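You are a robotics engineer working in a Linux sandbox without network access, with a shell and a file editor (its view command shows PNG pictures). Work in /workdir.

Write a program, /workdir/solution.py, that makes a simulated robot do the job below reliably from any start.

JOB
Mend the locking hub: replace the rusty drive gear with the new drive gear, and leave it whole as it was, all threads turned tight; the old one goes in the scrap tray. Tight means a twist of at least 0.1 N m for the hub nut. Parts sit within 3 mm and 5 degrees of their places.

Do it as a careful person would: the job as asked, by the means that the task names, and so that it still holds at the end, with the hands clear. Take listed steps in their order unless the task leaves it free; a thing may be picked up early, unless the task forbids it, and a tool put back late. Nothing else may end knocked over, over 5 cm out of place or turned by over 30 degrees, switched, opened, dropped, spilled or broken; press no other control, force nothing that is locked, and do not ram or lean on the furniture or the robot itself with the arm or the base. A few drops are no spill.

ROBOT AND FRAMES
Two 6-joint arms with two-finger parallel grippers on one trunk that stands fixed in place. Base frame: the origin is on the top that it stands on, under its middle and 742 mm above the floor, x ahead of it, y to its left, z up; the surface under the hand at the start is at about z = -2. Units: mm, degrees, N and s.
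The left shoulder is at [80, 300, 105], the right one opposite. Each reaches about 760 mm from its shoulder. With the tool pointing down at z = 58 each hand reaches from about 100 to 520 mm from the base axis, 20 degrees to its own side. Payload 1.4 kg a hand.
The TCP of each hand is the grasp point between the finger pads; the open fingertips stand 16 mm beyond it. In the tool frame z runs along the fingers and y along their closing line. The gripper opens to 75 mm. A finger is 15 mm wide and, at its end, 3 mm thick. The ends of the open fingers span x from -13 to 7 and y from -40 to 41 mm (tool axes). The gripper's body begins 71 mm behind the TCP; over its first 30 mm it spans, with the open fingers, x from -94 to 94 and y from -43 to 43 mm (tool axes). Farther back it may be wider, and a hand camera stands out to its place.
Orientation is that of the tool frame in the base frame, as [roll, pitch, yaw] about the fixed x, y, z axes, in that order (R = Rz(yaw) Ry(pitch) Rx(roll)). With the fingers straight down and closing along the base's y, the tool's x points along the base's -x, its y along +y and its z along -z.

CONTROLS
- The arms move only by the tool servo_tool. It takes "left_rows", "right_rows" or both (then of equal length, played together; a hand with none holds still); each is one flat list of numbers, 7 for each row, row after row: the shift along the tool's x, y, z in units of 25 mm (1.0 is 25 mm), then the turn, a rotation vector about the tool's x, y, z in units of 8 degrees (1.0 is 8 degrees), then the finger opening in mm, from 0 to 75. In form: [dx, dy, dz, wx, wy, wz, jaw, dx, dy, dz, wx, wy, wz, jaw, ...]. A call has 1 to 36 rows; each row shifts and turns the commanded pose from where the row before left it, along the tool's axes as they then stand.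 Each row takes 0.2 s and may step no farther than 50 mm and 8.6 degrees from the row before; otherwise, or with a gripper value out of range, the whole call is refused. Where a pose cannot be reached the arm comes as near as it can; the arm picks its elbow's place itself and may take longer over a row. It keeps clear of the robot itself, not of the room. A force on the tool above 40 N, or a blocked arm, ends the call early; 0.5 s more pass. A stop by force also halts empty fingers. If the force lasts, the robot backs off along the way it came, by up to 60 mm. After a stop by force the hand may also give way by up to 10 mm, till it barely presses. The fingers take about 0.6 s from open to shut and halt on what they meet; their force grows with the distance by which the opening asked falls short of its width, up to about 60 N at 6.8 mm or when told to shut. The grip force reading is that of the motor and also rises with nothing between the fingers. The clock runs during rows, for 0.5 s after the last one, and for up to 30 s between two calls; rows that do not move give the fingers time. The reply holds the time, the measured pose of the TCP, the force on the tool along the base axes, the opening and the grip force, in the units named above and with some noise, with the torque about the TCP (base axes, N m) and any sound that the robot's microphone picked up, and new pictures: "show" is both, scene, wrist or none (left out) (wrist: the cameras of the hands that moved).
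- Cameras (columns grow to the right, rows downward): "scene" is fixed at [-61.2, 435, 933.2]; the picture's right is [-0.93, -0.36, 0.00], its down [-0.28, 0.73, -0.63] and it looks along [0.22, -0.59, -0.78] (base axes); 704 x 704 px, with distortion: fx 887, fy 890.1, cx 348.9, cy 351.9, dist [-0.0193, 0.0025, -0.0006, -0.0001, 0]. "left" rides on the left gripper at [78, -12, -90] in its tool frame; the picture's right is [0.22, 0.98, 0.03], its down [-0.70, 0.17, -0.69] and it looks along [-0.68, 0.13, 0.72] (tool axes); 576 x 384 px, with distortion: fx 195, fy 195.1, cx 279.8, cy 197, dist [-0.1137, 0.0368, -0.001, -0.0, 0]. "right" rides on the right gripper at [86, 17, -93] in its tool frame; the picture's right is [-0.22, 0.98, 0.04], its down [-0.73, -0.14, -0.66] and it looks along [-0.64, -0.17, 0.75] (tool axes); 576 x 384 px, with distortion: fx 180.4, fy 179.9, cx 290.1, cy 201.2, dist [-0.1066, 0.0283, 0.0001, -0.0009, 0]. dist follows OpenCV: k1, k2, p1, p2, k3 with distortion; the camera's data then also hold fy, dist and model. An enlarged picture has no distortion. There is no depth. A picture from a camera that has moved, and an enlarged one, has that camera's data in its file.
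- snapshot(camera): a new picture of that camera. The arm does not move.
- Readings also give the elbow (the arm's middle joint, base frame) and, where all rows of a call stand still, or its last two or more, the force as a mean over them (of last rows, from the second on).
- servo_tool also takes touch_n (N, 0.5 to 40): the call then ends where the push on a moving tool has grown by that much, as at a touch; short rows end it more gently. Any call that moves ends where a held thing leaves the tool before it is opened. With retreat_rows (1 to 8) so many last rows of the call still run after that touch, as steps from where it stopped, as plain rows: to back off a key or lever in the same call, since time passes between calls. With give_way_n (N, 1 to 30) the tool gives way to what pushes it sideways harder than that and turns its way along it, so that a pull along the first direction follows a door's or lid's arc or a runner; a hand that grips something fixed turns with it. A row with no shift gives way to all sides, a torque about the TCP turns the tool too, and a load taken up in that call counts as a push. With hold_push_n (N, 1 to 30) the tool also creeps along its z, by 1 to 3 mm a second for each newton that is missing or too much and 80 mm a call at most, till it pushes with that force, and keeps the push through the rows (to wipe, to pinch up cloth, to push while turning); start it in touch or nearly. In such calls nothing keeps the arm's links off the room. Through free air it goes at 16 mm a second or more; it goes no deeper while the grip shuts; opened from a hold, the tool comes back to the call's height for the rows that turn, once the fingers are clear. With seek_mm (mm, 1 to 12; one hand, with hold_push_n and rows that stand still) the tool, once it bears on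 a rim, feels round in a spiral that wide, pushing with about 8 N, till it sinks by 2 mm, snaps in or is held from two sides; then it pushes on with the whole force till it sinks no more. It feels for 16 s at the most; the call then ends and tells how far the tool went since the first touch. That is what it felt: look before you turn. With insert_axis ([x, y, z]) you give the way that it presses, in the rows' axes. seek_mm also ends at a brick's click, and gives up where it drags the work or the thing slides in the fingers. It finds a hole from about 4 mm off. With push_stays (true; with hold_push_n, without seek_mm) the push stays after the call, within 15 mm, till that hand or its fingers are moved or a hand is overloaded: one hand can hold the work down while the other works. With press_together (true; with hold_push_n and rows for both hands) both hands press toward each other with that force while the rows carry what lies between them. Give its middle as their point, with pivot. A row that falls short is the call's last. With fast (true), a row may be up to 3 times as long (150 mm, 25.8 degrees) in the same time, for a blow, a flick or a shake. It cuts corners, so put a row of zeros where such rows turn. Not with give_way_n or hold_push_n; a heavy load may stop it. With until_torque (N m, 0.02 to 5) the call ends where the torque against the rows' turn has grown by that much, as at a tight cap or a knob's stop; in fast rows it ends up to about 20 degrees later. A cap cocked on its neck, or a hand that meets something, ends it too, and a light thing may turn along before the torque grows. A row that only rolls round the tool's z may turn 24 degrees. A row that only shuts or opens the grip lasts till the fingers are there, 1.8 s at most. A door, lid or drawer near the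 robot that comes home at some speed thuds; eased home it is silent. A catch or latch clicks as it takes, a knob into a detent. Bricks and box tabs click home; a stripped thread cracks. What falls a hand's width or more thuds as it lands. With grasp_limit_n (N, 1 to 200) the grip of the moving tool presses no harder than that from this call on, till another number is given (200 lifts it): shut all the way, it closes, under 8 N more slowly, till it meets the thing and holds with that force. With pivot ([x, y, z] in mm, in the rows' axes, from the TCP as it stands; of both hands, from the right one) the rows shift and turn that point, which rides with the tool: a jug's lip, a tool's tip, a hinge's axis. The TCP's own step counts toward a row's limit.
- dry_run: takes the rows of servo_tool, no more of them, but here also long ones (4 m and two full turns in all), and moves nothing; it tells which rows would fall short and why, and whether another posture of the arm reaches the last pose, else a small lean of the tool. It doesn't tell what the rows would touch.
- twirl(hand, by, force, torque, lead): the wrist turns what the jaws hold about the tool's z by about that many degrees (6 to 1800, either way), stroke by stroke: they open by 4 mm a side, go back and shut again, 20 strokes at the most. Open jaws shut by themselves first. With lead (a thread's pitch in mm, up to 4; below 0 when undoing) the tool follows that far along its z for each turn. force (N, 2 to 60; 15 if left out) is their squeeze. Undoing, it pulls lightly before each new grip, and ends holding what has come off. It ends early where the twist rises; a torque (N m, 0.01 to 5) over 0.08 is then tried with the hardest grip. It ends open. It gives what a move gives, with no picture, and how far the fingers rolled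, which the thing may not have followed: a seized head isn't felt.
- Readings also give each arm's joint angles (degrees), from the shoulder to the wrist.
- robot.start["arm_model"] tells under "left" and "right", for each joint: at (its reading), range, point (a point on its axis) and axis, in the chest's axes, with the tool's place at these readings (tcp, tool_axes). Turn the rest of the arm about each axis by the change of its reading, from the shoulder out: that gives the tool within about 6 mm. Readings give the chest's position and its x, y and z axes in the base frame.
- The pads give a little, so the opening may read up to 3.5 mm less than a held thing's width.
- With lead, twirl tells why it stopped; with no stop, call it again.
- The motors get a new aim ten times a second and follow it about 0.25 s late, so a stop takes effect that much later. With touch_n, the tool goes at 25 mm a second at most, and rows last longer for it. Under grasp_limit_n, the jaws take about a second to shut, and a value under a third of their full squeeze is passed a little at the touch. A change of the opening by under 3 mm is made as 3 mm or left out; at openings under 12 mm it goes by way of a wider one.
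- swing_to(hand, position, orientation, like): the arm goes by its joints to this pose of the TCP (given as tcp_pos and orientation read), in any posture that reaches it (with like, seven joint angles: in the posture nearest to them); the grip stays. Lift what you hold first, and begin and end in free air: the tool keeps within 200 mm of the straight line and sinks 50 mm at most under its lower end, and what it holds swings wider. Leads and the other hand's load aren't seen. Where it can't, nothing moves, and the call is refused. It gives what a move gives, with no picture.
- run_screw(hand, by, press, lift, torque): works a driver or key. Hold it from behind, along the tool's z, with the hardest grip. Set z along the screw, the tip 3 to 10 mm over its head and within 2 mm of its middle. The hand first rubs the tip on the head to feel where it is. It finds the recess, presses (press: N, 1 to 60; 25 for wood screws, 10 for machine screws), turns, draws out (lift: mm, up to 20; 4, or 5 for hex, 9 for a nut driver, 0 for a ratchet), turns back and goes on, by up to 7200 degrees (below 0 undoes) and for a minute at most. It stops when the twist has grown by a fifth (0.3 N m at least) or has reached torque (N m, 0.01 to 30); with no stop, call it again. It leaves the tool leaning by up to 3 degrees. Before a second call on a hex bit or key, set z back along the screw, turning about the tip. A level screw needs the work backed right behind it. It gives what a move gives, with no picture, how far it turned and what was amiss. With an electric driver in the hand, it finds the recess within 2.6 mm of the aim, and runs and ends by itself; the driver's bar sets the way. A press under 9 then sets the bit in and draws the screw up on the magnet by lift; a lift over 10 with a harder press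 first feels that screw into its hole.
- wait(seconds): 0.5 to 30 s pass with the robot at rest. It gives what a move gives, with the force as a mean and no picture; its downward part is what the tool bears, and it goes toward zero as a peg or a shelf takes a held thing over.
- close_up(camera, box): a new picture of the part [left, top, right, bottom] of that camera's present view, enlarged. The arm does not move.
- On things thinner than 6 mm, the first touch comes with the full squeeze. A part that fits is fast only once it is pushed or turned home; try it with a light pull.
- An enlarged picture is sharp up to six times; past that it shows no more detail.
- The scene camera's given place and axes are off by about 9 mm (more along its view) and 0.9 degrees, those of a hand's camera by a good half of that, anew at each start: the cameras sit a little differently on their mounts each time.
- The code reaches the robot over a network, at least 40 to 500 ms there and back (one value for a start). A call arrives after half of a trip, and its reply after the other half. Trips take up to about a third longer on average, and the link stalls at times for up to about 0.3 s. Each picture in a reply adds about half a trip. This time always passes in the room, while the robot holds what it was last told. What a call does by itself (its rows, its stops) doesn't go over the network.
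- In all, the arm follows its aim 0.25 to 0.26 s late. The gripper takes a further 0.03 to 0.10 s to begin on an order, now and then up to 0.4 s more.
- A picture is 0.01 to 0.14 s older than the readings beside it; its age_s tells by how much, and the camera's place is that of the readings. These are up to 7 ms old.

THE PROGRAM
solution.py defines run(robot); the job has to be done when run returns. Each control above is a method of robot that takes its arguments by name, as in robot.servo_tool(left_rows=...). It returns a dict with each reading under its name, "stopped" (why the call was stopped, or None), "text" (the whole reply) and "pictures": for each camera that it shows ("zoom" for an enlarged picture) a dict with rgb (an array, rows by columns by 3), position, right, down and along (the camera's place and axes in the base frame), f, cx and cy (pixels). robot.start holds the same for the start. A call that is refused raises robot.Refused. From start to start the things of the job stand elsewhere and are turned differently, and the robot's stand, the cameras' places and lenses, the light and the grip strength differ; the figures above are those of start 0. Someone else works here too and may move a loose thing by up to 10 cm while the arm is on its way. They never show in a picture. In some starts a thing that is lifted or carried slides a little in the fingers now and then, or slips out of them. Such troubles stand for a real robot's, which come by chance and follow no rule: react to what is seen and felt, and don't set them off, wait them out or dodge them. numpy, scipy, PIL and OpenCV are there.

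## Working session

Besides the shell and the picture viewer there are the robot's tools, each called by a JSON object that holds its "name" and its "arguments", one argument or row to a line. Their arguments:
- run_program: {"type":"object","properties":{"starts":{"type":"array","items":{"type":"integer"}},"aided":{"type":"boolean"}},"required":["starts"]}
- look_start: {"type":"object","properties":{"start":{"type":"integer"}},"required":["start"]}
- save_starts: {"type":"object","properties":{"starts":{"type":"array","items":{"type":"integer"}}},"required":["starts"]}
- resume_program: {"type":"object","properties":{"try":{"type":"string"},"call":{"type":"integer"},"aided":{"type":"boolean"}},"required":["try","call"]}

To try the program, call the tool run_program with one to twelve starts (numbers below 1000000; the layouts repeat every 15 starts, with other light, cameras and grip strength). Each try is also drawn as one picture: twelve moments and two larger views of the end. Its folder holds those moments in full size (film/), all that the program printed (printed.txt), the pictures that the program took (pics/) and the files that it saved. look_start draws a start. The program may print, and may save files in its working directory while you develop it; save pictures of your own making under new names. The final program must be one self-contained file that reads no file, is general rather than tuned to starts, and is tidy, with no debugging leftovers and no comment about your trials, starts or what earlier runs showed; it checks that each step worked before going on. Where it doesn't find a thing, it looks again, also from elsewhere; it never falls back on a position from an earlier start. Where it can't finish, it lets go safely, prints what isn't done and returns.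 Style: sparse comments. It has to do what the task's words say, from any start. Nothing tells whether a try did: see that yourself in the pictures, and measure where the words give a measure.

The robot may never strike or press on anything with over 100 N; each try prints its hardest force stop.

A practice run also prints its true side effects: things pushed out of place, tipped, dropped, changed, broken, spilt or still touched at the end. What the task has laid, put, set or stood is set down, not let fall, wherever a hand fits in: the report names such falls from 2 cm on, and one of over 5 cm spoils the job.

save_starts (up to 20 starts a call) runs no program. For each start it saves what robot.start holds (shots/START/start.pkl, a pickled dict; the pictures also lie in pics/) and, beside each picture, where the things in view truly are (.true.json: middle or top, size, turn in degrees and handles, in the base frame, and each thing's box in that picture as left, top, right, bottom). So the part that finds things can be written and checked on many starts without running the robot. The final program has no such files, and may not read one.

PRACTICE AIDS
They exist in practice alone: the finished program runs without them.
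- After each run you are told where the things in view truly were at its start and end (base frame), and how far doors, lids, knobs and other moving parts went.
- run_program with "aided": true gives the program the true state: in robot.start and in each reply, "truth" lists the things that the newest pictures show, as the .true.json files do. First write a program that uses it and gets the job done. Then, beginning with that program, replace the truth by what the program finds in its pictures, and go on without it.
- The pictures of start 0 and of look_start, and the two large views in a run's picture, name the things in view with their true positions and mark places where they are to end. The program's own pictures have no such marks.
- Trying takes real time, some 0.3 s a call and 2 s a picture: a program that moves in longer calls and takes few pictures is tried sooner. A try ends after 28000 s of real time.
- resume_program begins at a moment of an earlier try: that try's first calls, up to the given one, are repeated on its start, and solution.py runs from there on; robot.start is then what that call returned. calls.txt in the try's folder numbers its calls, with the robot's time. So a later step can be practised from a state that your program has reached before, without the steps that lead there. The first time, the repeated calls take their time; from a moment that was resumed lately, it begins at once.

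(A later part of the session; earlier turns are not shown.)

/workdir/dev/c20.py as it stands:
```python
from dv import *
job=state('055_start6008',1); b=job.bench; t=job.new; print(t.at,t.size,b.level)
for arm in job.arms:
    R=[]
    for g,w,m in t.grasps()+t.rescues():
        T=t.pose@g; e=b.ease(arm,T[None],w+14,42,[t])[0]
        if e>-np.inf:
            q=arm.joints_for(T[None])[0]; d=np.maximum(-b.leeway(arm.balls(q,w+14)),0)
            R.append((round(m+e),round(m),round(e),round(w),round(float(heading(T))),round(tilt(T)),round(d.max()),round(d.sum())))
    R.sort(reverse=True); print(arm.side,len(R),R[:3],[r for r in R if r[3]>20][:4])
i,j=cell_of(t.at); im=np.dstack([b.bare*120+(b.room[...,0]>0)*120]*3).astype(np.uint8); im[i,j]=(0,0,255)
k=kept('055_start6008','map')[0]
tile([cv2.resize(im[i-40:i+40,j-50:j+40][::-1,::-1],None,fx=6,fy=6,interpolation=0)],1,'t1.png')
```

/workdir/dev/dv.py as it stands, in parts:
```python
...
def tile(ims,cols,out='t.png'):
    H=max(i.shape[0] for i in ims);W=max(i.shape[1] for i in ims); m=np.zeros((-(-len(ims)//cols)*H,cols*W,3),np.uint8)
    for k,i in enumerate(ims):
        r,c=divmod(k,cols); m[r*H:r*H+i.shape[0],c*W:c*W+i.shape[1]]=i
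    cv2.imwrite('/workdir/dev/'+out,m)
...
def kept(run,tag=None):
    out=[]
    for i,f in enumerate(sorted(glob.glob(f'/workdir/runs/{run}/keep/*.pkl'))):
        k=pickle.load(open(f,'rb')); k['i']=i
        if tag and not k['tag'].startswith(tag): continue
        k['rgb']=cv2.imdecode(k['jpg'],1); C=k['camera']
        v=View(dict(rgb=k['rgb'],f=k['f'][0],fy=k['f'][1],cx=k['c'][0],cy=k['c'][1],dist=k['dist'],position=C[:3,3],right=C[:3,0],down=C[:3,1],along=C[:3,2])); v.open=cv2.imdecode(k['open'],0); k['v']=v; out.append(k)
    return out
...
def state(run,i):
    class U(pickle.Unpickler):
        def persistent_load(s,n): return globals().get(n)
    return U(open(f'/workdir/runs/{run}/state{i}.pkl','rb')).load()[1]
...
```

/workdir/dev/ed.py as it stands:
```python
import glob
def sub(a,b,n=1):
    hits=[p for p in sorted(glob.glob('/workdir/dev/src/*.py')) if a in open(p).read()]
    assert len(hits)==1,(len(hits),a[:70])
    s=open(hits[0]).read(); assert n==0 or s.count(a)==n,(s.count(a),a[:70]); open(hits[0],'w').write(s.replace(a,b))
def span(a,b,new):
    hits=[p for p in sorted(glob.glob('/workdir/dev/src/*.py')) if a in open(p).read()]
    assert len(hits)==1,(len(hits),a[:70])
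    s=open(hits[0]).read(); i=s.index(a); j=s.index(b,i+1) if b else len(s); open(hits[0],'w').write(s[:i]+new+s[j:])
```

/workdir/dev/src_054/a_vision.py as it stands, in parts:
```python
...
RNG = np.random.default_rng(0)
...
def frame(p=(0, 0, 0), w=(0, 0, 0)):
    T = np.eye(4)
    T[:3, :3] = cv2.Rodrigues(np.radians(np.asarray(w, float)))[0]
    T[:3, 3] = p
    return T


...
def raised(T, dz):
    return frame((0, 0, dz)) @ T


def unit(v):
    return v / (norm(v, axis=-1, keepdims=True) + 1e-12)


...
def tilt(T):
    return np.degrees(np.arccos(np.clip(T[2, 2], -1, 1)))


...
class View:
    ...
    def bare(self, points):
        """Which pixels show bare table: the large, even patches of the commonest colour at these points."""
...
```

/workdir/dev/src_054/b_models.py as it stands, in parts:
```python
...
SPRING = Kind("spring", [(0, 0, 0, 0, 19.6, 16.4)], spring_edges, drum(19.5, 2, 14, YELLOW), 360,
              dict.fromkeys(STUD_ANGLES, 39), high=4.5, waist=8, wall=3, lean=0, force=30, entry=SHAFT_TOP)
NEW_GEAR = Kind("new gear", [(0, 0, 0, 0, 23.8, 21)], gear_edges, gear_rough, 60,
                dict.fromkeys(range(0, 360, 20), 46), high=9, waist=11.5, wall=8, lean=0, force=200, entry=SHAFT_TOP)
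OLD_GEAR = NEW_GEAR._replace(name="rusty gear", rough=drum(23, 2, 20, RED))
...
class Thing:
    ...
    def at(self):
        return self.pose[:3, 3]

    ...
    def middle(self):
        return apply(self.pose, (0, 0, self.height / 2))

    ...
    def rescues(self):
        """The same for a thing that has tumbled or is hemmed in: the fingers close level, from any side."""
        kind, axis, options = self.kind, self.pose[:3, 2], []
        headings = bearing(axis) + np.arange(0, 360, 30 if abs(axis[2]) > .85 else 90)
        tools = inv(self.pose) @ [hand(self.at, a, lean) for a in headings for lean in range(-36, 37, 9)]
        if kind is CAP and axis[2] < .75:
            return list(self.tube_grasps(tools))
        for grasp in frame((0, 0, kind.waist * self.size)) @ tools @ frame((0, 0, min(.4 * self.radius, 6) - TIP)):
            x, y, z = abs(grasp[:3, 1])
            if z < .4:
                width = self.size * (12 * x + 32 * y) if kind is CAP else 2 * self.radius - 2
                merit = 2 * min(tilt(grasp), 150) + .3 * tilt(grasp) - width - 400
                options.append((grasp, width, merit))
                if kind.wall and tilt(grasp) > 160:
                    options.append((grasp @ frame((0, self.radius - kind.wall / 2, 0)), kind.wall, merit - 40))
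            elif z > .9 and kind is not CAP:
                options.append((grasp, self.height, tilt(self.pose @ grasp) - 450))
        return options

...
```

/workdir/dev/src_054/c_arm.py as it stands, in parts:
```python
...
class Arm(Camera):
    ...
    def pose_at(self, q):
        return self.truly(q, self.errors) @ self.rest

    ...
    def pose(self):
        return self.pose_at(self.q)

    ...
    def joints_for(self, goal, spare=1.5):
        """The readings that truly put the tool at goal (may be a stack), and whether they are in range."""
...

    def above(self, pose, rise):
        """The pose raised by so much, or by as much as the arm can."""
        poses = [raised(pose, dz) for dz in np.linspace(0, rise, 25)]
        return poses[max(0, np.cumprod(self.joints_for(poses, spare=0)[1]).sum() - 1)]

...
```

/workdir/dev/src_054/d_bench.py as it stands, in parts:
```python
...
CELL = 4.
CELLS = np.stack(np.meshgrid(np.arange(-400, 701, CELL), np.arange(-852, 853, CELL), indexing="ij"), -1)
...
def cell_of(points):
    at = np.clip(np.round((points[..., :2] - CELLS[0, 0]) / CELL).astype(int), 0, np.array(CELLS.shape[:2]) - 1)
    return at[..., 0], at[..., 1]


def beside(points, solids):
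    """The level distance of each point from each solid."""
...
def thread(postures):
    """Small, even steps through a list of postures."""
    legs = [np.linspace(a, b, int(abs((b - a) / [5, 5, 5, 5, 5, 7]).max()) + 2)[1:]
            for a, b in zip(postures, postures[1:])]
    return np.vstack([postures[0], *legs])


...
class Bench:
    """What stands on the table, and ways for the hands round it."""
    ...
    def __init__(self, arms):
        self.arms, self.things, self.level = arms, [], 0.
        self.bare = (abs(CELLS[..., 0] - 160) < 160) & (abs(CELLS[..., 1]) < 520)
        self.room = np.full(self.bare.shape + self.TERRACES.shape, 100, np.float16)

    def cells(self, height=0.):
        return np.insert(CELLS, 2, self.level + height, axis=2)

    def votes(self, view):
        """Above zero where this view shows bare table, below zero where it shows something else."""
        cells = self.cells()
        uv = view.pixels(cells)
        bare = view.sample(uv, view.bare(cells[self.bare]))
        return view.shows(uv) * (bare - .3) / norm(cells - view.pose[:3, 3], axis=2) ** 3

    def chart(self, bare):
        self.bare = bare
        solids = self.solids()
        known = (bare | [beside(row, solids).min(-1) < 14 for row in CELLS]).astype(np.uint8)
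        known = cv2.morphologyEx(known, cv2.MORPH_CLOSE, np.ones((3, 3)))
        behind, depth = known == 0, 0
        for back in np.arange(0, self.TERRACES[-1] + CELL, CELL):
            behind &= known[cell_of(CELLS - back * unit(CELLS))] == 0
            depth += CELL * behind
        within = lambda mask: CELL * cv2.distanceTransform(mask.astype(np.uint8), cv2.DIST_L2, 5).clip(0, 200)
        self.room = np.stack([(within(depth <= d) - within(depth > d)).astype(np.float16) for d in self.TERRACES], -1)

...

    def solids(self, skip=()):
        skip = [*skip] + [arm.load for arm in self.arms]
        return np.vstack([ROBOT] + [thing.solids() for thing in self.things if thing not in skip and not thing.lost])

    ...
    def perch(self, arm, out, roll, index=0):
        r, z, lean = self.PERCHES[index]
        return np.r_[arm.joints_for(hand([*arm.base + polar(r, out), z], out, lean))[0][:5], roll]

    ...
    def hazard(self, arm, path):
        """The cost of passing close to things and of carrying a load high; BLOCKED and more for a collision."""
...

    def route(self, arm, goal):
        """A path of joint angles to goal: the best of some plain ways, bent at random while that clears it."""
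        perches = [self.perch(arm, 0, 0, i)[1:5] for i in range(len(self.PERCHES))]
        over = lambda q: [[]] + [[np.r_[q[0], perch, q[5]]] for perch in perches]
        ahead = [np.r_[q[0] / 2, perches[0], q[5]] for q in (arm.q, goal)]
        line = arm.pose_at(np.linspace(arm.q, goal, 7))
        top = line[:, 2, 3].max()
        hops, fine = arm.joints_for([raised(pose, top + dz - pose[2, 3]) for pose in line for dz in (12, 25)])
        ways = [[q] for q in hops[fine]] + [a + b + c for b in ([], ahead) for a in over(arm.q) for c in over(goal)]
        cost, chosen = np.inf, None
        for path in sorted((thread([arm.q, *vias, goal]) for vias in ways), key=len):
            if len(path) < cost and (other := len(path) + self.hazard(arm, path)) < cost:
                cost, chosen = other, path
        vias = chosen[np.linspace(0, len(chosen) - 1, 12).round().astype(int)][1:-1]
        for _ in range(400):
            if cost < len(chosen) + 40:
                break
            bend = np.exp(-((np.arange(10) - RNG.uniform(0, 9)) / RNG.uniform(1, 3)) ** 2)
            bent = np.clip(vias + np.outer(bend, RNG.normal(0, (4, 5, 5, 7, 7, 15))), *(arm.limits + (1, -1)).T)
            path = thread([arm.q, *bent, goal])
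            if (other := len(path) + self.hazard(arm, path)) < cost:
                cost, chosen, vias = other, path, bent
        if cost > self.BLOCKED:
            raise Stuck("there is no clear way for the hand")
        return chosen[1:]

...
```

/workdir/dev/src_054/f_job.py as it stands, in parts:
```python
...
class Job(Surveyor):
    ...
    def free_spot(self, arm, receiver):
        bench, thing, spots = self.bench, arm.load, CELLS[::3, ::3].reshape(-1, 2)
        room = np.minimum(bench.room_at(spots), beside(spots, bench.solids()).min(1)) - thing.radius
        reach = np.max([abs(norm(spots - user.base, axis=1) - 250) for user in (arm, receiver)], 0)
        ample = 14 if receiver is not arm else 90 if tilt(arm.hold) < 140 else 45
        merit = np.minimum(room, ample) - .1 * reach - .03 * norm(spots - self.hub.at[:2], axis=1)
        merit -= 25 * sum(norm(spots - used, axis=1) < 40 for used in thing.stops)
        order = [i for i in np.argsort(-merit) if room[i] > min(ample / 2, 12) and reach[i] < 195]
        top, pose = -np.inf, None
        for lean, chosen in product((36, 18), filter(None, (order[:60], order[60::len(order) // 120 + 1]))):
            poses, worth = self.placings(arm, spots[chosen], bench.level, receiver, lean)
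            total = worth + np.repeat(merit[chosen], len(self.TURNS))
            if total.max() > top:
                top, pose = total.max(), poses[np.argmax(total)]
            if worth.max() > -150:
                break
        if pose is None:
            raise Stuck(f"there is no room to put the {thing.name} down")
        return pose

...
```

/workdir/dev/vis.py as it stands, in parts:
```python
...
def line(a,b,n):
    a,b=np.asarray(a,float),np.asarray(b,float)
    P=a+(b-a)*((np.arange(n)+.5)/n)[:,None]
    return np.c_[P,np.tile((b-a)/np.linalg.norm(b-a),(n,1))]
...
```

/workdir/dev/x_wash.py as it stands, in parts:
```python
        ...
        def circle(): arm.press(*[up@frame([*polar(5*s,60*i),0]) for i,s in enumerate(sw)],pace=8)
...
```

View /workdir/dev/t.png

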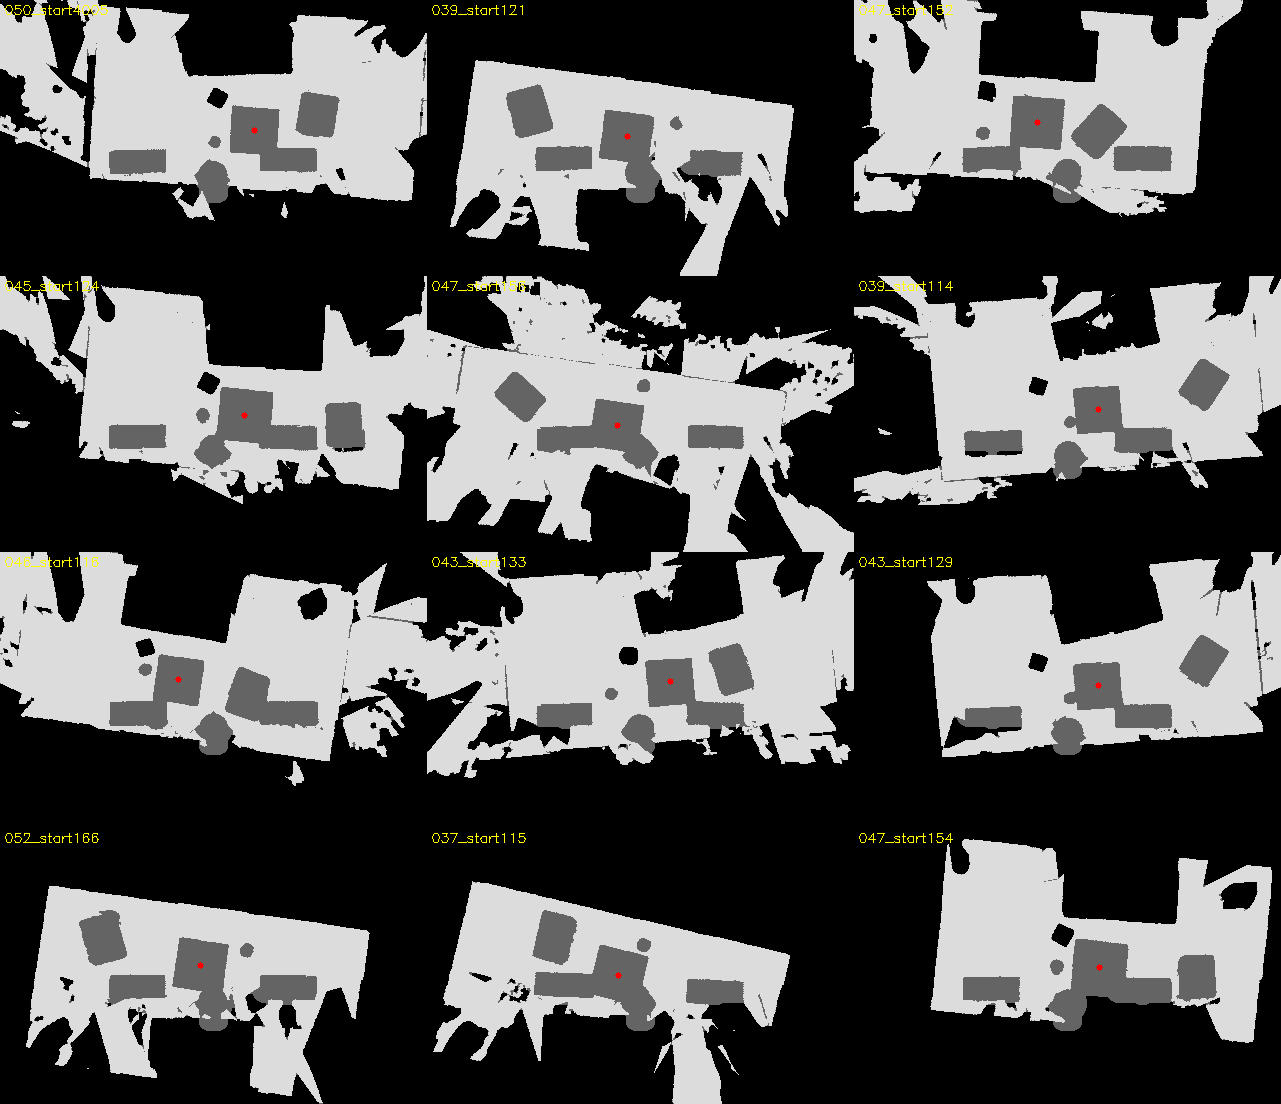

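```bash
cd /workdir/dev; cat > e50.py <<'E'
from ed import *
sub("self.bare = (abs(CELLS[..., 0] - 160) < 160) & (abs(CELLS[..., 1]) < 520)","self.bare = (abs(CELLS[..., 0] - 150) < 100) & (abs(CELLS[..., 1]) < 420)")
sub("view.bare(cells[self.bare]))","view.bare(cells[self.bare & (self.room[..., 0] > 40)]))")
E
python3 e50.py; cat > c24.py <<'E'
from dv import *
R=sys.argv[1:] or '050_start4005 039_start121 047_start152 045_start124 047_start156 039_start114 046_start116 043_start133 043_start129 052_start166 037_start115 047_start154'.split()
ims=[]
for r in R:
    job=state(r,1); b=job.bench; views=[k['v'] for k in kept(r,'look')]
    n=Bench(job.arms); b.bare,b.room=n.bare,n.room
    true=[v.pose for v in views]; d=frame(RNG.normal(0,4,3),RNG.normal(0,2,3))
    for v in views: v.pose=v.pose@d
    b.chart(sum(map(b.votes,views))>0)
    for v,p in zip(views,true): v.pose=p
    b.chart(sum(map(b.votes,views))>0)
    im=np.dstack([b.bare*120+(b.room[...,0]>0)*100]*3).astype(np.uint8); cv2.circle(im,tuple(int(x) for x in cell_of(job.hub.at)[::-1]),3,(0,0,255),-1)
    im=np.ascontiguousarray(im[::-1,::-1]); cv2.putText(im,r,(4,14),0,.45,(0,255,255),1); ims.append(im); print(r,len(views),round(b.bare.sum()*16/1e4))
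tile(ims,3)
E
python3 c24.py
```

```text
050_start4005 13 68
039_start121 13 55
047_start152 13 86
045_start124 13 69
047_start156 13 103
039_start114 13 101
046_start116 13 80
043_start133 13 94
043_start129 13 69
052_start166 13 53
037_start115 13 48
047_start154 13 54
```

View /workdir/dev/t.png

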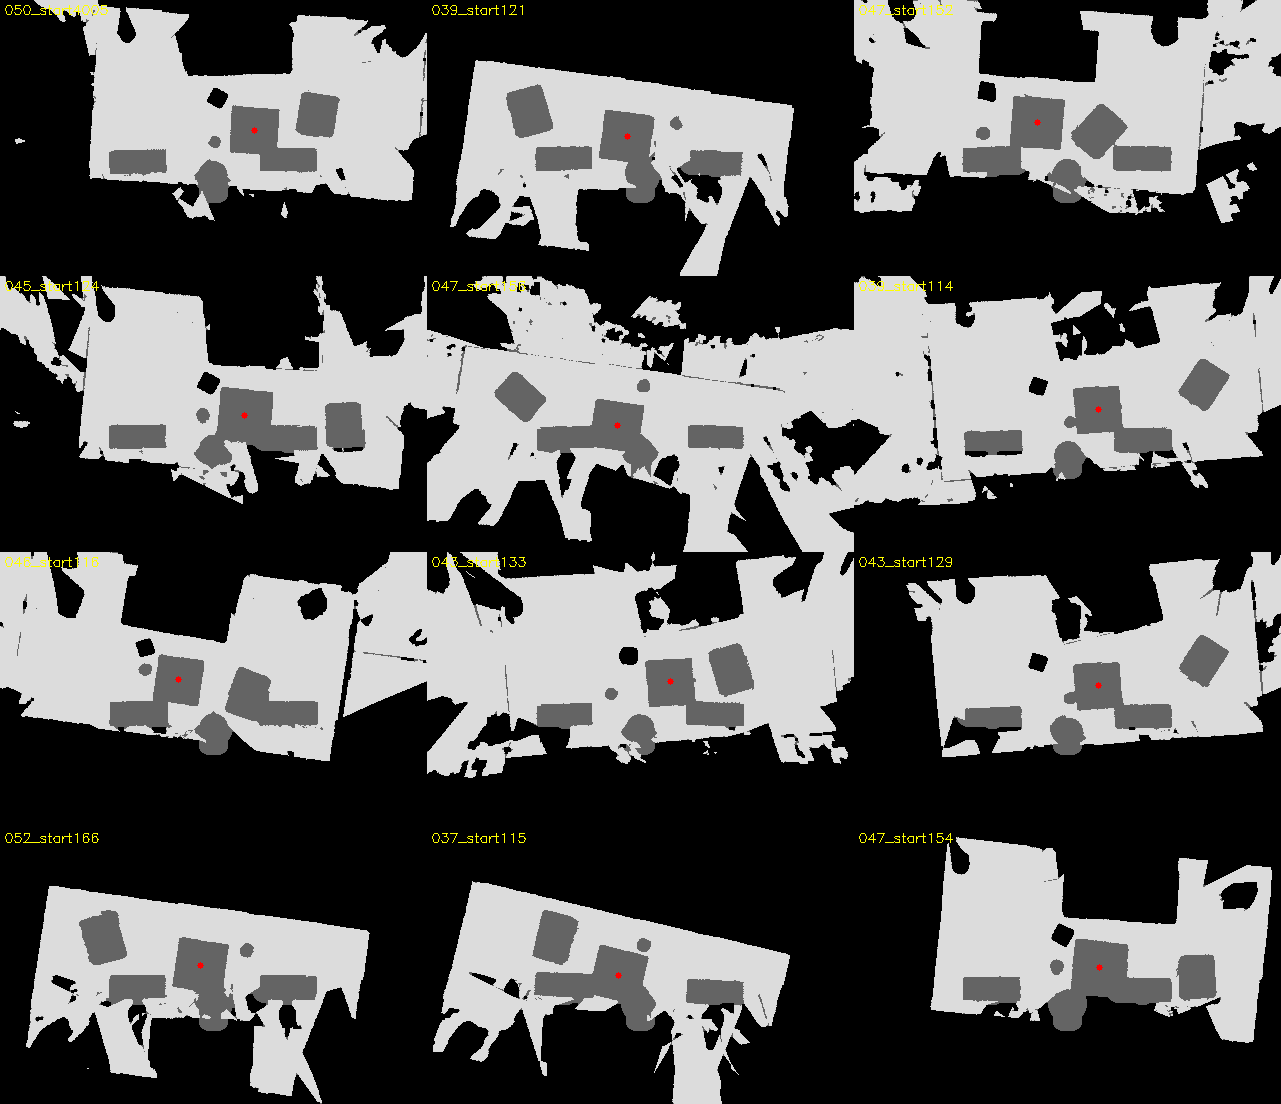

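```bash
cd /workdir/dev; cp src_054/d_bench.py src/d_bench.py; diff -r src src_054 && cat > e50.py <<'E'
from ed import *
sub("""        self.room = np.full(self.bare.shape + self.TERRACES.shape, 100, np.float16)
""","""        self.room = np.full(self.bare.shape + self.TERRACES.shape, 100, np.float16)
        self.inland = np.zeros(self.bare.shape)
""")
sub("""        solids = self.solids()
        known = (bare | [beside(row, solids).min(-1) < 14 for row in CELLS]).astype(np.uint8)
""","""        solids = self.solids()
        within = lambda mask: CELL * cv2.distanceTransform(mask.astype(np.uint8), cv2.DIST_L2, 5).clip(0, 200)
        known = (bare | [beside(row, solids).min(-1) < 14 for row in CELLS]).astype(np.uint8)
        self.inland = within(known)
""")
sub("""            depth += CELL * behind
        within = lambda mask: CELL * cv2.distanceTransform(mask.astype(np.uint8), cv2.DIST_L2, 5).clip(0, 200)
""","""            depth += CELL * behind
""")
sub("""    def solids(self, skip=()):
        skip =""","""    def brink(self, points):
        \"\"\"From 0 to 1: how close these points are to the table's edge or to anything unknown.\"\"\"
        return np.exp(-self.inland[cell_of(points)] / 70)

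    def solids(self, skip=()):
        skip =""")
sub("""    def route(self, arm, goal):
""","""    def effort(self, arm, path):
        \"\"\"The length of a path; a load makes it count more, above all high up and near the table's edge.\"\"\"
        if not arm.load:
            return len(path)
        points = (arm.pose_at(path) @ arm.hold)[:, :3, 3]
        weights = (points[1:, 2] - self.level + 40) * (1 + 3 * self.brink(points[1:])) / 4000
        return len(path) + weights @ norm(np.diff(points, axis=0), axis=1)

    def short_cuts(self, arm, line):
        \"\"\"Ways like this arc of poses, but drawn in toward its chord and raised a little in the middle.\"\"\"
        points, bow = line[:, :3, 3], np.sin(np.linspace(0, np.pi, len(line)))
        for inward, dz in product((0, 45, 90, 135), (0, 20, 45)):
            poses = line.copy()
            poses[:, :3, 3] += bow[:, None] * np.insert(inward * unit(arm.base - points[:, :2]), 2, dz, axis=1)
            vias, fine = arm.joints_for(poses[1:-1])
            if fine.all():
                yield list(vias)

    def route(self, arm, goal):
""")
sub("""        cost, chosen = np.inf, None
        for path in sorted((thread([arm.q, *vias, goal]) for vias in ways), key=len):
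            if len(path) < cost and (other := len(path) + self.hazard(arm, path)) < cost:
""","""        ways += self.short_cuts(arm, line) if arm.load else []
        cost, chosen, effort = np.inf, None, lambda path: self.effort(arm, path)
        for path in sorted((thread([arm.q, *vias, goal]) for vias in ways), key=effort):
            if effort(path) < cost and (other := effort(path) + self.hazard(arm, path)) < cost:
""")
sub("if cost < len(chosen) + 40:","if cost < effort(chosen) + 40:")
sub("if (other := len(path) + self.hazard(arm, path)) < cost:","if (other := effort(path) + self.hazard(arm, path)) < cost:")
sub("""        merit = np.minimum(room, ample) - .1 * reach - .03 * norm(spots - self.hub.at[:2], axis=1)
        merit -= 25 * sum(""","""        merit = np.minimum(room, ample) - .1 * reach - .12 * norm(spots - self.hub.at[:2], axis=1)
        merit -= 50 * bench.brink(spots) + 25 * sum(""")
E
python3 e50.py; sed -i 's/I=getattr(b,.inland.,None); I=inland_of(b) if I is None else I/I=inland_of(b)/' c21.py; time python3 c21.py
```

```text
 0  149/ 7 in 336 z 133 r   2 |  239/18 in 328 z 141 r   2 |  219/24 in 312 z 137 r   3 |  494/23 in 277 z 133 r   6 |  221/11 in 336 z 146 r   2
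 1  207/12 in 176 z 135 r  17 |  277/17 in 158 z 136 r  32 |  185/16 in 115 z 136 r  27 |  320/18 in  96 z 135 r  43 |  263/ 8 in  81 z 179 r  51
 2  352/20 in 380 z 125 r   3 |  307/19 in 368 z 138 r   2 |  219/12 in 354 z 137 r   2 |  426/23 in 392 z 136 r   2 |  506/22 in 368 z 187 r   3
 3  192/17 in 313 z 148 r   3 |  291/17 in 263 z 161 r   5 |  211/21 in 248 z 148 r   9 |  528/30 in 152 z 146 r  24 |  309/23 in 227 z 188 r   9
 4  212/11 in 304 z 146 r   3 |  342/24 in 268 z 146 r   5 |  254/22 in 256 z 144 r   5 |  552/32 in 274 z 177 r   9 |  292/14 in 258 z 153 r  11
 5  180/17 in 320 z 126 r   3 |  291/20 in 272 z 126 r   5 |  206/15 in 240 z 128 r   9 |  485/30 in 150 z 129 r  21 |  347/20 in 254 z 139 r   8
 6  221/14 in 416 z 139 r   1 |  223/17 in 436 z 139 r   1 |  168/22 in 424 z 139 r   0 |  293/18 in 408 z 140 r   1 |  266/13 in 476 z 184 r   1
 7  187/12 in 336 z 140 r   2 |  241/24 in 276 z 140 r   6 |  232/12 in 268 z 140 r   5 |  547/31 in 232 z 180 r  12 |  243/11 in 245 z 183 r   7
 8  169/17 in 297 z 123 r   3 |  264/17 in 272 z 136 r   5 |  167/12 in 272 z 111 r   3 |  327/14 in 290 z 123 r   4 |  196/11 in 230 z 136 r   8
 9  181/17 in 304 z 125 r   3 |  281/17 in 270 z 138 r   5 |  270/20 in 264 z 125 r   5 |  360/16 in 287 z 124 r   6 |  213/22 in 275 z 138 r   4
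11  173/16 in 264 z 126 r   5 |  281/18 in 260 z 118 r   8 |  375/24 in 236 z 129 r  15 |  423/24 in 143 z 129 r  23 |  386/18 in 271 z 187 r   9
12  194/16 in 328 z 130 r   2 |  302/21 in 280 z 130 r   4 |  318/22 in 276 z 130 r   5 |  428/24 in 272 z 139 r   8 |  256/11 in 246 z 143 r   8
13  182/17 in 240 z 134 r   5 |  453/24 in 283 z 147 r   6 |  406/26 in 255 z 134 r   8 |  563/27 in 164 z 134 r  16 |  447/18 in 284 z 147 r   8
[297.13  18.55   8.25 305.31]
real	2m19.320s
user	2m12.751s
sys	0m6.489s
```

View /workdir/dev/t.png

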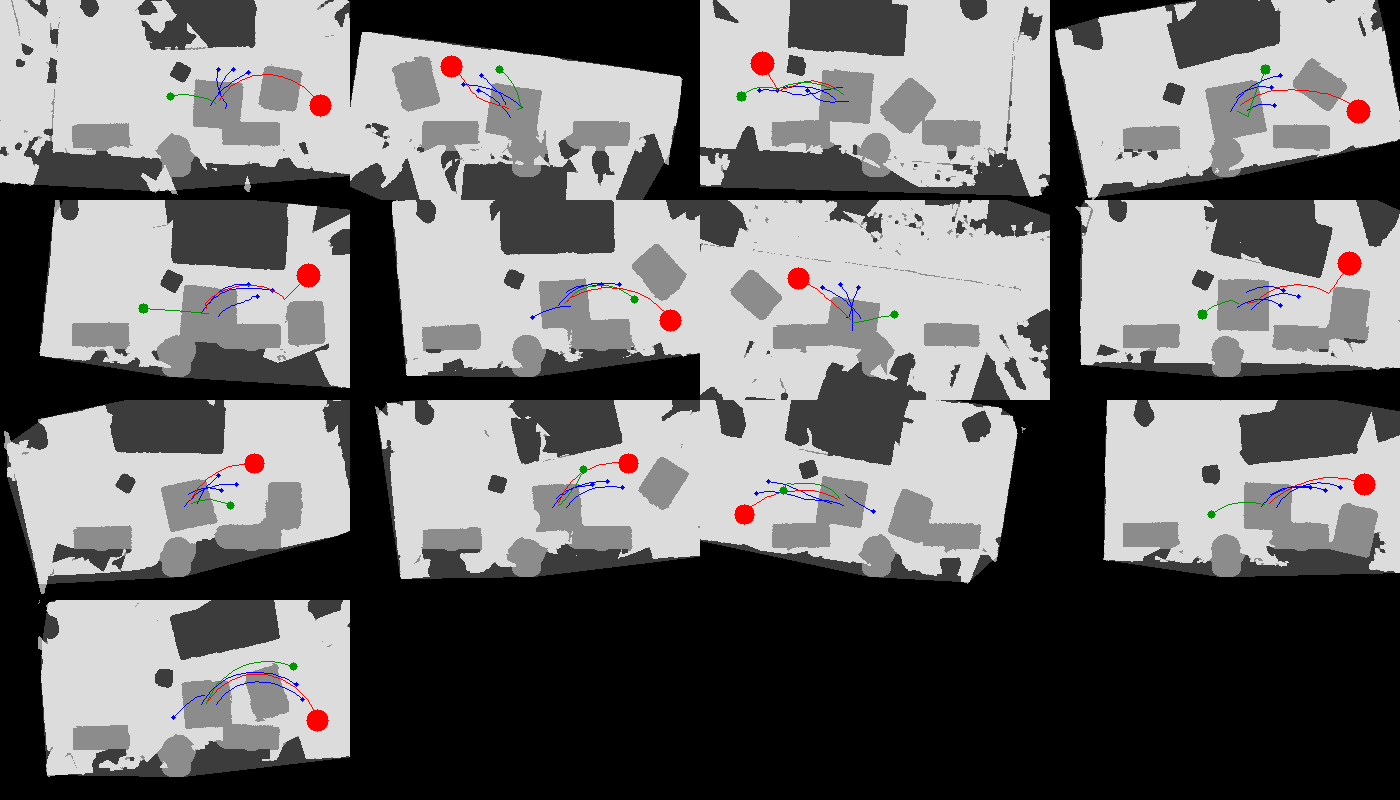

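```bash
cd /workdir/dev; cat > e51.py <<'E'
from ed import *
span("    def short_cuts(self, arm, line):","        cost, chosen, effort = np.inf", '''    def ways(self, arm, goal):
        """Plain ways to goal, as postures to pass through: over a hop, over perches, or bowed in and up."""
        perches = [self.perch(arm, 0, 0, i)[1:5] for i in range(len(self.PERCHES))]
        over = lambda q: [[]] + [[np.r_[q[0], perch, q[5]]] for perch in perches]
        ahead = [np.r_[q[0] / 2, perches[0], q[5]] for q in (arm.q, goal)]
        line = arm.pose_at(np.linspace(arm.q, goal, 7))
        top, bow = line[:, 2, 3].max(), np.sin(np.linspace(0, np.pi, 7))[:, None]
        hops, fine = arm.joints_for([raised(pose, top + dz - pose[2, 3]) for pose in line for dz in (12, 25)], -12)
        yield from ([q] for q in arm.in_range(hops[fine]))
        yield from (a + b + c for b in ([], ahead) for a in over(arm.q) for c in over(goal))
        for inward, dz in product((0, 45, 90, 135), (0, 20, 45)) if arm.load else ():
            shifts = bow * np.insert(inward * unit(arm.base - line[:, :2, 3]), 2, dz, axis=1)
            vias, fine = arm.joints_for([frame(shift) @ pose for shift, pose in zip(shifts, line)][1:-1], -12)
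            if fine.all():
                yield arm.in_range(vias)

    def route(self, arm, goal):
        """A path of joint angles to goal: the best of the plain ways, bent at random while that clears it."""
''')
E
cat ed.py; python3 e51.py; grep -n "def route" -A26 src/d_bench.py
```

```text
import glob
def sub(a,b,n=1):
    hits=[p for p in sorted(glob.glob('/workdir/dev/src/*.py')) if a in open(p).read()]
    assert len(hits)==1,(len(hits),a[:70])
    s=open(hits[0]).read(); assert n==0 or s.count(a)==n,(s.count(a),a[:70]); open(hits[0],'w').write(s.replace(a,b))
def span(a,b,new):
    hits=[p for p in sorted(glob.glob('/workdir/dev/src/*.py')) if a in open(p).read()]
    assert len(hits)==1,(len(hits),a[:70])
    s=open(hits[0]).read(); i=s.index(a); j=s.index(b,i+1) if b else len(s); open(hits[0],'w').write(s[:i]+new+s[j:])
203:    def route(self, arm, goal):
204-        """A path of joint angles to goal: the best of the plain ways, bent at random while that clears it."""
205-        cost, chosen, effort = np.inf, None, lambda path: self.effort(arm, path)
206-        for path in sorted((thread([arm.q, *vias, goal]) for vias in ways), key=effort):
207-            if effort(path) < cost and (other := effort(path) + self.hazard(arm, path)) < cost:
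208-                cost, chosen = other, path
209-        vias = chosen[np.linspace(0, len(chosen) - 1, 12).round().astype(int)][1:-1]
210-        for _ in range(400):
211-            if cost < effort(chosen) + 40:
212-                break
213-            bend = np.exp(-((np.arange(10) - RNG.uniform(0, 9)) / RNG.uniform(1, 3)) ** 2)
214-            bent = np.clip(vias + np.outer(bend, RNG.normal(0, (4, 5, 5, 7, 7, 15))), *(arm.limits + (1, -1)).T)
215-            path = thread([arm.q, *bent, goal])
216-            if (other := effort(path) + self.hazard(arm, path)) < cost:
217-                cost, chosen, vias = other, path, bent
218-        if cost > self.BLOCKED:
219-            raise Stuck("there is no clear way for the hand")
220-        return chosen[1:]
221-
222-    def lead(self, arm, q):
223-        if arm.jaw < arm.opening - 5 and not arm.load:
224-            arm.grip(arm.jaw)
225-        arm.follow(self.route(arm, np.clip(q, arm.limits[:, 0] + .5, arm.limits[:, 1] - .5)))
226-
227-    def go(self, arm, q):
228-        self.withdraw(self.other(arm))
229-        self.lead(arm, q)
```

```bash
cd /workdir/dev; cat > e52.py <<'E'
from ed import *
sub("for vias in ways), key=effort)","for vias in self.ways(arm, goal)), key=effort)")
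sub("bent = np.clip(vias + np.outer(bend, RNG.normal(0, (4, 5, 5, 7, 7, 15))), *(arm.limits + (1, -1)).T)","bent = arm.in_range(vias + np.outer(bend, RNG.normal(0, (4, 5, 5, 7, 7, 15))))")
sub("self.route(arm, np.clip(q, arm.limits[:, 0] + .5, arm.limits[:, 1] - .5))","self.route(arm, arm.in_range(q, .5))")
sub("""    def above(self, pose, rise):
""","""    def in_range(self, q, spare=1.5):
        return np.clip(q, self.limits[:, 0] + spare, self.limits[:, 1] - spare)

    def above(self, pose, rise):
""")
sub("waist=8, wall=3,","waist=8, wall=4.5,")
sub("waist=11.5, wall=8,","waist=11.5, wall=11,")
sub("""                if kind.wall and tilt(grasp) > 160:
                    options.append((grasp @ frame((0, self.radius - kind.wall / 2, 0)), kind.wall, merit - 40))""",
"""                if kind.wall and tilt(grasp) > 165:
                    options.append((grasp @ frame((0, self.radius - kind.wall / 2, -7)), kind.wall, merit - 40))""")
E
python3 e52.py; diff src_054/d_bench.py src/d_bench.py; python3 c20.py; time python3 c21.py
```

```text
52a53
>         self.inland = np.zeros(self.bare.shape)
66a68
>         within = lambda mask: CELL * cv2.distanceTransform(mask.astype(np.uint8), cv2.DIST_L2, 5).clip(0, 200)
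67a70
>         self.inland = within(known)
73d75
<         within = lambda mask: CELL * cv2.distanceTransform(mask.astype(np.uint8), cv2.DIST_L2, 5).clip(0, 200)
97a100,103
>     def brink(self, points):
>         """From 0 to 1: how close these points are to the table's edge or to anything unknown."""
>         return np.exp(-self.inland[cell_of(points)] / 70)
> 
173,174c179,188
<     def route(self, arm, goal):
<         """A path of joint angles to goal: the best of some plain ways, bent at random while that clears it."""
---
>     def effort(self, arm, path):
>         """The length of a path; a load makes it count more, above all high up and near the table's edge."""
>         if not arm.load:
>             return len(path)
>         points = (arm.pose_at(path) @ arm.hold)[:, :3, 3]
>         weights = (points[1:, 2] - self.level + 40) * (1 + 3 * self.brink(points[1:])) / 4000
>         return len(path) + weights @ norm(np.diff(points, axis=0), axis=1)
> 
>     def ways(self, arm, goal):
>         """Plain ways to goal, as postures to pass through: over a hop, over perches, or bowed in and up."""
179,184c193,207
<         top = line[:, 2, 3].max()
<         hops, fine = arm.joints_for([raised(pose, top + dz - pose[2, 3]) for pose in line for dz in (12, 25)])
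<         ways = [[q] for q in hops[fine]] + [a + b + c for b in ([], ahead) for a in over(arm.q) for c in over(goal)]
<         cost, chosen = np.inf, None
<         for path in sorted((thread([arm.q, *vias, goal]) for vias in ways), key=len):
<             if len(path) < cost and (other := len(path) + self.hazard(arm, path)) < cost:
---
>         top, bow = line[:, 2, 3].max(), np.sin(np.linspace(0, np.pi, 7))[:, None]
>         hops, fine = arm.joints_for([raised(pose, top + dz - pose[2, 3]) for pose in line for dz in (12, 25)], -12)
>         yield from ([q] for q in arm.in_range(hops[fine]))
>         yield from (a + b + c for b in ([], ahead) for a in over(arm.q) for c in over(goal))
>         for inward, dz in product((0, 45, 90, 135), (0, 20, 45)) if arm.load else ():
>             shifts = bow * np.insert(inward * unit(arm.base - line[:, :2, 3]), 2, dz, axis=1)
>             vias, fine = arm.joints_for([frame(shift) @ pose for shift, pose in zip(shifts, line)][1:-1], -12)
>             if fine.all():
>                 yield arm.in_range(vias)
> 
>     def route(self, arm, goal):
>         """A path of joint angles to goal: the best of the plain ways, bent at random while that clears it."""
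>         cost, chosen, effort = np.inf, None, lambda path: self.effort(arm, path)
>         for path in sorted((thread([arm.q, *vias, goal]) for vias in self.ways(arm, goal)), key=effort):
>             if effort(path) < cost and (other := effort(path) + self.hazard(arm, path)) < cost:
188c211
<             if cost < len(chosen) + 40:
---
>             if cost < effort(chosen) + 40:
191c214
<             bent = np.clip(vias + np.outer(bend, RNG.normal(0, (4, 5, 5, 7, 7, 15))), *(arm.limits + (1, -1)).T)
---
>             bent = arm.in_range(vias + np.outer(bend, RNG.normal(0, (4, 5, 5, 7, 7, 15))))
193c216
<             if (other := len(path) + self.hazard(arm, path)) < cost:
---
>             if (other := effort(path) + self.hazard(arm, path)) < cost:
202c225
<         arm.follow(self.route(arm, np.clip(q, arm.limits[:, 0] + .5, arm.limits[:, 1] - .5)))
---
>         arm.follow(self.route(arm, arm.in_range(q, .5)))
[-25.38 111.13  -7.16] 0.9291125167299019 -4.4383891073327195
left 37 [(-267, -131, -136, 11, -26, 171, 12, 12), (-281, -71, -210, 43, -100, 155, 18, 18), (-314, -94, -220, 42, -86, 162, 14, 21)] [(-281, -71, -210, 43, -100, 155, 18, 18), (-314, -94, -220, 42, -86, 162, 14, 21), (-316, -71, -245, 43, -80, 155, 18, 23), (-486, -96, -389, 42, -86, 153, 30, 35)]
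right 0 [] []
 0  149/ 7 in 336 z 133 r   2 |  238/18 in 324 z 140 r   3 |  219/24 in 312 z 137 r   3 |  494/23 in 277 z 133 r   6 |  221/11 in 336 z 146 r   2
 1  207/12 in 176 z 135 r  17 |  277/17 in 158 z 136 r  32 |  185/16 in 115 z 136 r  27 |  320/18 in  96 z 135 r  43 |  207/ 7 in  81 z 148 r  43
 2  361/20 in 380 z 137 r   3 |  267/18 in 368 z 138 r   2 |  226/12 in 368 z 150 r   2 |  426/23 in 392 z 136 r   2 |  506/22 in 368 z 187 r   3
 3  192/17 in 313 z 148 r   3 |  291/17 in 263 z 161 r   5 |  211/21 in 248 z 148 r   9 |  528/30 in 152 z 146 r  24 |  232/18 in 272 z 160 r   4
 4  212/11 in 304 z 146 r   3 |  355/24 in 268 z 159 r   5 |  240/21 in 256 z 144 r   5 |  552/32 in 274 z 177 r   9 |  292/14 in 258 z 153 r  11
 5  180/17 in 320 z 126 r   3 |  306/20 in 272 z 139 r   5 |  206/15 in 240 z 128 r   9 |  485/30 in 150 z 129 r  21 |  347/20 in 254 z 139 r   8
 6  221/14 in 416 z 139 r   1 |  223/17 in 436 z 139 r   1 |  168/22 in 424 z 139 r   0 |  293/18 in 408 z 140 r   1 |  266/13 in 476 z 184 r   1
 7  187/12 in 336 z 140 r   2 |  241/24 in 276 z 140 r   6 |  232/12 in 268 z 140 r   5 |  547/31 in 232 z 180 r  12 |  243/11 in 245 z 183 r   7
 8  169/17 in 297 z 123 r   3 |  264/17 in 272 z 136 r   5 |  167/12 in 272 z 111 r   3 |  327/14 in 290 z 123 r   4 |  196/11 in 230 z 136 r   8
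 9  181/17 in 304 z 125 r   3 |  281/17 in 270 z 138 r   5 |  270/20 in 264 z 125 r   5 |  360/16 in 287 z 124 r   6 |  213/22 in 275 z 138 r   4
11  173/16 in 264 z 126 r   5 |  281/18 in 260 z 118 r   8 |  375/24 in 236 z 129 r  15 |  423/24 in 143 z 129 r  23 |  386/18 in 271 z 187 r   9
12  194/16 in 328 z 130 r   2 |  314/21 in 280 z 143 r   4 |  289/24 in 272 z 122 r   5 |  428/24 in 272 z 139 r   8 |  256/11 in 246 z 143 r   8
13  182/17 in 240 z 134 r   5 |  453/24 in 283 z 147 r   6 |  406/26 in 255 z 134 r   8 |  563/27 in 164 z 134 r  16 |  447/18 in 284 z 147 r   8
[294.64  18.46   8.07 301.61]
real	2m15.458s
user	2m8.897s
sys	0m6.511s
```

```bash
cd /workdir/dev; ./mk None 2; wc -l ../solution.py
```

```text
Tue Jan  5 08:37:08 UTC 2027
2087 ../solution.py
```

{"name": "run_program", "arguments": {
  "starts": [6008],
  "aided": true
}}

```text
start 6008: the program ran to its end; ended at 178 s after 98 calls; force stops 0; side effects: none; picture: runs/056_start6008/film.png
truly, at the start (base frame, mm): new drive gear middle [-17.0, 118.0, 1.0], turned -81.0 degrees; hub cap middle [192.0, -42.0, 74.0], turned -78.0 degrees; hub nut middle [218.0, -36.0, 96.0], turned -144.0 degrees; hub nut middle [161.0, -18.0, 96.0], turned -6.0 degrees; hub nut middle [173.0, -76.0, 97.0], turned -97.0 degrees; scrap top [194.0, -428.0, -5.0], turned -91.0 degrees; washer rest middle [275.0, 204.0, 3.0], turned 148.0 degrees; brake cleaner can middle [476.0, 548.0, 93.0], turned -84.0 degrees; scrap tray middle [194.0, -428.0, 5.0], turned -91.0 degrees; brake cleaner can cap middle [476.0, 548.0, 189.0], turned -84.0 degrees; leaflet middle [490.0, 26.0, 124.0], turned -92.0 degrees; wheel studs box middle [676.0, -455.0, 18.0], turned -55.0 degrees
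truly, at the end (base frame, mm): new drive gear middle [140.0, 86.0, 1.0], turned -110.0 degrees; hub cap middle [192.0, -42.0, 74.0], turned -78.0 degrees; hub nut middle [218.0, -36.0, 96.0], turned -144.0 degrees; hub nut middle [161.0, -18.0, 96.0], turned -6.0 degrees; hub nut middle [173.0, -76.0, 97.0], turned -97.0 degrees; scrap top [194.0, -428.0, -5.0], turned -91.0 degrees; washer rest middle [275.0, 204.0, 3.0], turned 148.0 degrees; scrap tray middle [194.0, -428.0, 5.0], turned -91.0 degrees; leaflet middle [490.0, 26.0, 124.0], turned -92.0 degrees
```

```bash
cd /workdir/dev; grep -v '#miss' ../runs/056_start6008/printed.txt | sed -n '/step 1 begins/,$p' | cut -c1-200 | head -50; cat rel
```

```text
#!/usr/bin/env python3
import glob,re,ast,sys
src=''.join(open(p).read() for p in sorted(glob.glob('/workdir/dev/src/*.py')))
src=''.join(l for l in src.splitlines(True) if not re.match(r'\s+(log|keep)\(',l))
ast.parse(src)
out=sys.argv[1] if len(sys.argv)>1 else '/workdir/solution.py'
open(out,'w').write(src)
print(out,src.count('\n'),'lines; longest',max(map(len,src.splitlines())),[w for w in ('truth','traceback','pickle','open(','SPY') if w in src])
```

```bash
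cd /workdir/dev; ls ../runs/056_start6008; cat lg; head -c 600 ../runs/056_start6008/printed.txt; cat sm.py | head -30
```

```text
calls.txt
film
film.png
keep
log.txt
pics
printed.txt
solution.py
state0.pkl
state1.pkl
state2.pkl
#!/usr/bin/env python3
import sys,re
run,a,b=sys.argv[1],int(sys.argv[2]),int(sys.argv[3]); n=0; brief=len(sys.argv)>4
for l in open(f'/workdir/runs/{run}/log.txt'):
    m=re.match(r'   #(\d+)',l)
    if m: n=int(m[1])
    if a<=n<=b and '#miss' not in l and not (brief and m): print(re.sub(r' T=\S+| t=\d+|grasp_=','',l.strip())[:170])
import sys,glob,re
for d in sorted(glob.glob('/workdir/runs/'+sys.argv[1]+'*')):
    t=0;n=0;out=[];last=None;cnt={}
    for l in open(d+'/log.txt'):
        m=re.match(r'   #(\d+) .* t=(\d+)',l)
        if m:
            n,t=m.groups()
            if '!!' in l:
                x=l.split('!!')[1].strip(); x=re.sub(r'stopped in row \d+ \(\w+ hand\): ','',x)
                h=re.findall(r'heard: \w+',x); x=re.sub(r'[\d.]+','',x)[:28]+' '.join(h)
                if x!=last: out.append(f'[#{n} {x}]')
                last=x
        elif l.startswith('==='): out.append(f'S{l.split()[2]}@{t}'); last=None
        elif l.startswith('TROUBLE'): out.append(f'<#{n} {l[8:60].strip()}>')
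    print(d.split('/')[-1],' '.join(out))
```

```bash
cd /workdir/dev; ./lg 056_start6008 72 98 | cut -c1-150
```

```text
#75 se l 2  p=-34.5,105.6,62.1 o=179.6,38.0,94.3 F=1.3,-0.4,-0.9 j=55.9 g=0.0
inspect new gear left 0.46 [-0.26  0.15 -0.1   0.35  0.96  0.03]
#77 se l 4  p=-35.4,105.6,38.6 o=179.6,37.7,94.0 F=0.7,-0.1,1.2 j=55.9 g=0.1
#78 se l 2  p=-36.8,104.3,39.2 o=-179.9,38.1,94.4 F=-0.4,-1.5,-0.8 j=55.9 g=0.0
#79 se l 2  p=-36.0,104.7,39.4 o=-179.8,38.0,94.7 F=-0.7,-0.3,-0.7 j=55.9 g=0.1
inspect new gear left 0.41 [-0.35 -0.24 -0.22  0.13  0.1   0.06]
#81 se l 3  p=-35.6,104.5,21.5 o=-180.0,38.1,94.6 F=-0.2,0.1,-0.7 j=55.9 g=0.2
#82 se l 1 200 p=-36.6,104.0,21.0 o=-179.8,38.1,94.7 F=-1.3,0.4,0.1 j=42.7 g=54.1
picked new gear 42.7 42.27
#83 se l 9  p=-34.4,105.7,60.7 o=179.7,37.7,94.2 F=0.6,0.7,-1.8 j=42.7 g=53.6
#84 se l 2  p=-35.0,104.3,64.8 o=179.7,38.1,94.5 F=1.0,0.1,-2.6 j=42.7 g=54.0
inspect new gear left 0.39 [-0.25 -0.19  1.36 -0.03  0.12  0.31]
#86 se l 36  p=138.7,75.5,62.1 o=172.6,36.9,59.2 F=-0.4,-0.9,-0.4 j=42.7 g=54.2
#87 se l 1  p=138.7,75.5,62.1 o=172.6,36.9,59.1 F=-1.9,-1.2,0.6 j=42.7 g=53.3
park new gear [128.  84.] 0
inspect new gear left 0.43 [-0.22  0.   -0.07  0.13 -0.03 -1.11]
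#90 se l 5  p=135.9,76.3,27.3 o=174.0,37.1,60.9 F=0.5,0.1,-0.1 j=42.7 g=54.0
#91 se l 4  p=136.2,76.4,21.4 o=173.9,37.1,61.0 F=0.4,0.3,-0.3 j=42.7 g=53.7
#92 se l 3  p=136.8,74.9,17.2 o=173.8,37.2,60.8 F=0.3,0.0,0.4 j=42.7 g=54.0
#93 se l 3  p=137.8,71.9,17.0 o=173.0,37.7,60.4 F=-0.1,0.6,4.2 j=42.7 g=54.4
#94 se l 3  p=138.1,69.7,17.1 o=172.8,38.1,60.4 F=-0.5,3.6,8.3 j=42.7 g=53.9
lowered -3.15
#95 se l 3  p=138.5,69.5,17.4 o=172.7,38.0,60.7 F=0.6,1.6,-0.3 j=42.7 g=54.0
#96 se l 1 200 p=138.3,69.0,17.4 o=172.8,38.1,60.6 F=0.5,0.7,1.3 j=54.7 g=0.1
#97 se l 6  p=140.1,66.7,61.4 o=172.2,38.4,60.1 F=0.2,-0.4,-0.5 j=54.7 g=0.0
inspect new gear left 0.47 [ 1.8   0.44 -0.29  0.66 -0.56  0.81]
=== step 2 begins after call 98 cpu 29 rss 269
```

```bash
cd /workdir/dev; grep '^===' ../runs/056_start6008/log.txt; cat > x_wall.py <<'E'
_resc=Thing.rescues
Thing.rescues=lambda s:[(g,w,m+300*(w==s.kind.wall)) for g,w,m in _resc(s)]
E
./mk "('056_start6008',1)" 2 x_wall.py
```

```text
=== step 0 begins after call 0 cpu 0 rss 137
=== step 1 begins after call 69 cpu 16 rss 269
=== step 2 begins after call 98 cpu 29 rss 269
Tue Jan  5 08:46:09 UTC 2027
```

{"name": "resume_program", "arguments": {
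  "try": "056_start6008",
  "call": 69,
  "aided": true
}}

```text
start 6008: the program ran to its end; ended at 161 s after 27 calls; force stops 0; side effects: none; picture: runs/057_start6008/film.png
truly, at the start (base frame, mm): new drive gear middle [-17.0, 118.0, 1.0], turned -81.0 degrees; hub cap middle [192.0, -42.0, 74.0], turned -78.0 degrees; hub nut middle [218.0, -36.0, 96.0], turned -144.0 degrees; hub nut middle [161.0, -18.0, 96.0], turned -6.0 degrees; hub nut middle [173.0, -76.0, 97.0], turned -97.0 degrees; scrap top [194.0, -428.0, -5.0], turned -91.0 degrees; washer rest middle [275.0, 204.0, 3.0], turned 148.0 degrees; brake cleaner can middle [476.0, 548.0, 93.0], turned -84.0 degrees; scrap tray middle [194.0, -428.0, 5.0], turned -91.0 degrees; brake cleaner can cap middle [476.0, 548.0, 189.0], turned -84.0 degrees; leaflet middle [490.0, 26.0, 124.0], turned -92.0 degrees; wheel studs box middle [676.0, -455.0, 18.0], turned -55.0 degrees
truly, at the end (base frame, mm): new drive gear middle [127.0, 100.0, 1.0], turned -93.0 degrees; hub cap middle [192.0, -42.0, 74.0], turned -78.0 degrees; hub nut middle [218.0, -36.0, 96.0], turned -144.0 degrees; hub nut middle [161.0, -18.0, 96.0], turned -6.0 degrees; hub nut middle [173.0, -76.0, 97.0], turned -97.0 degrees; scrap top [194.0, -428.0, -5.0], turned -91.0 degrees; washer rest middle [275.0, 204.0, 3.0], turned 148.0 degrees; scrap tray middle [194.0, -428.0, 5.0], turned -91.0 degrees; leaflet middle [490.0, 26.0, 124.0], turned -92.0 degrees
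```

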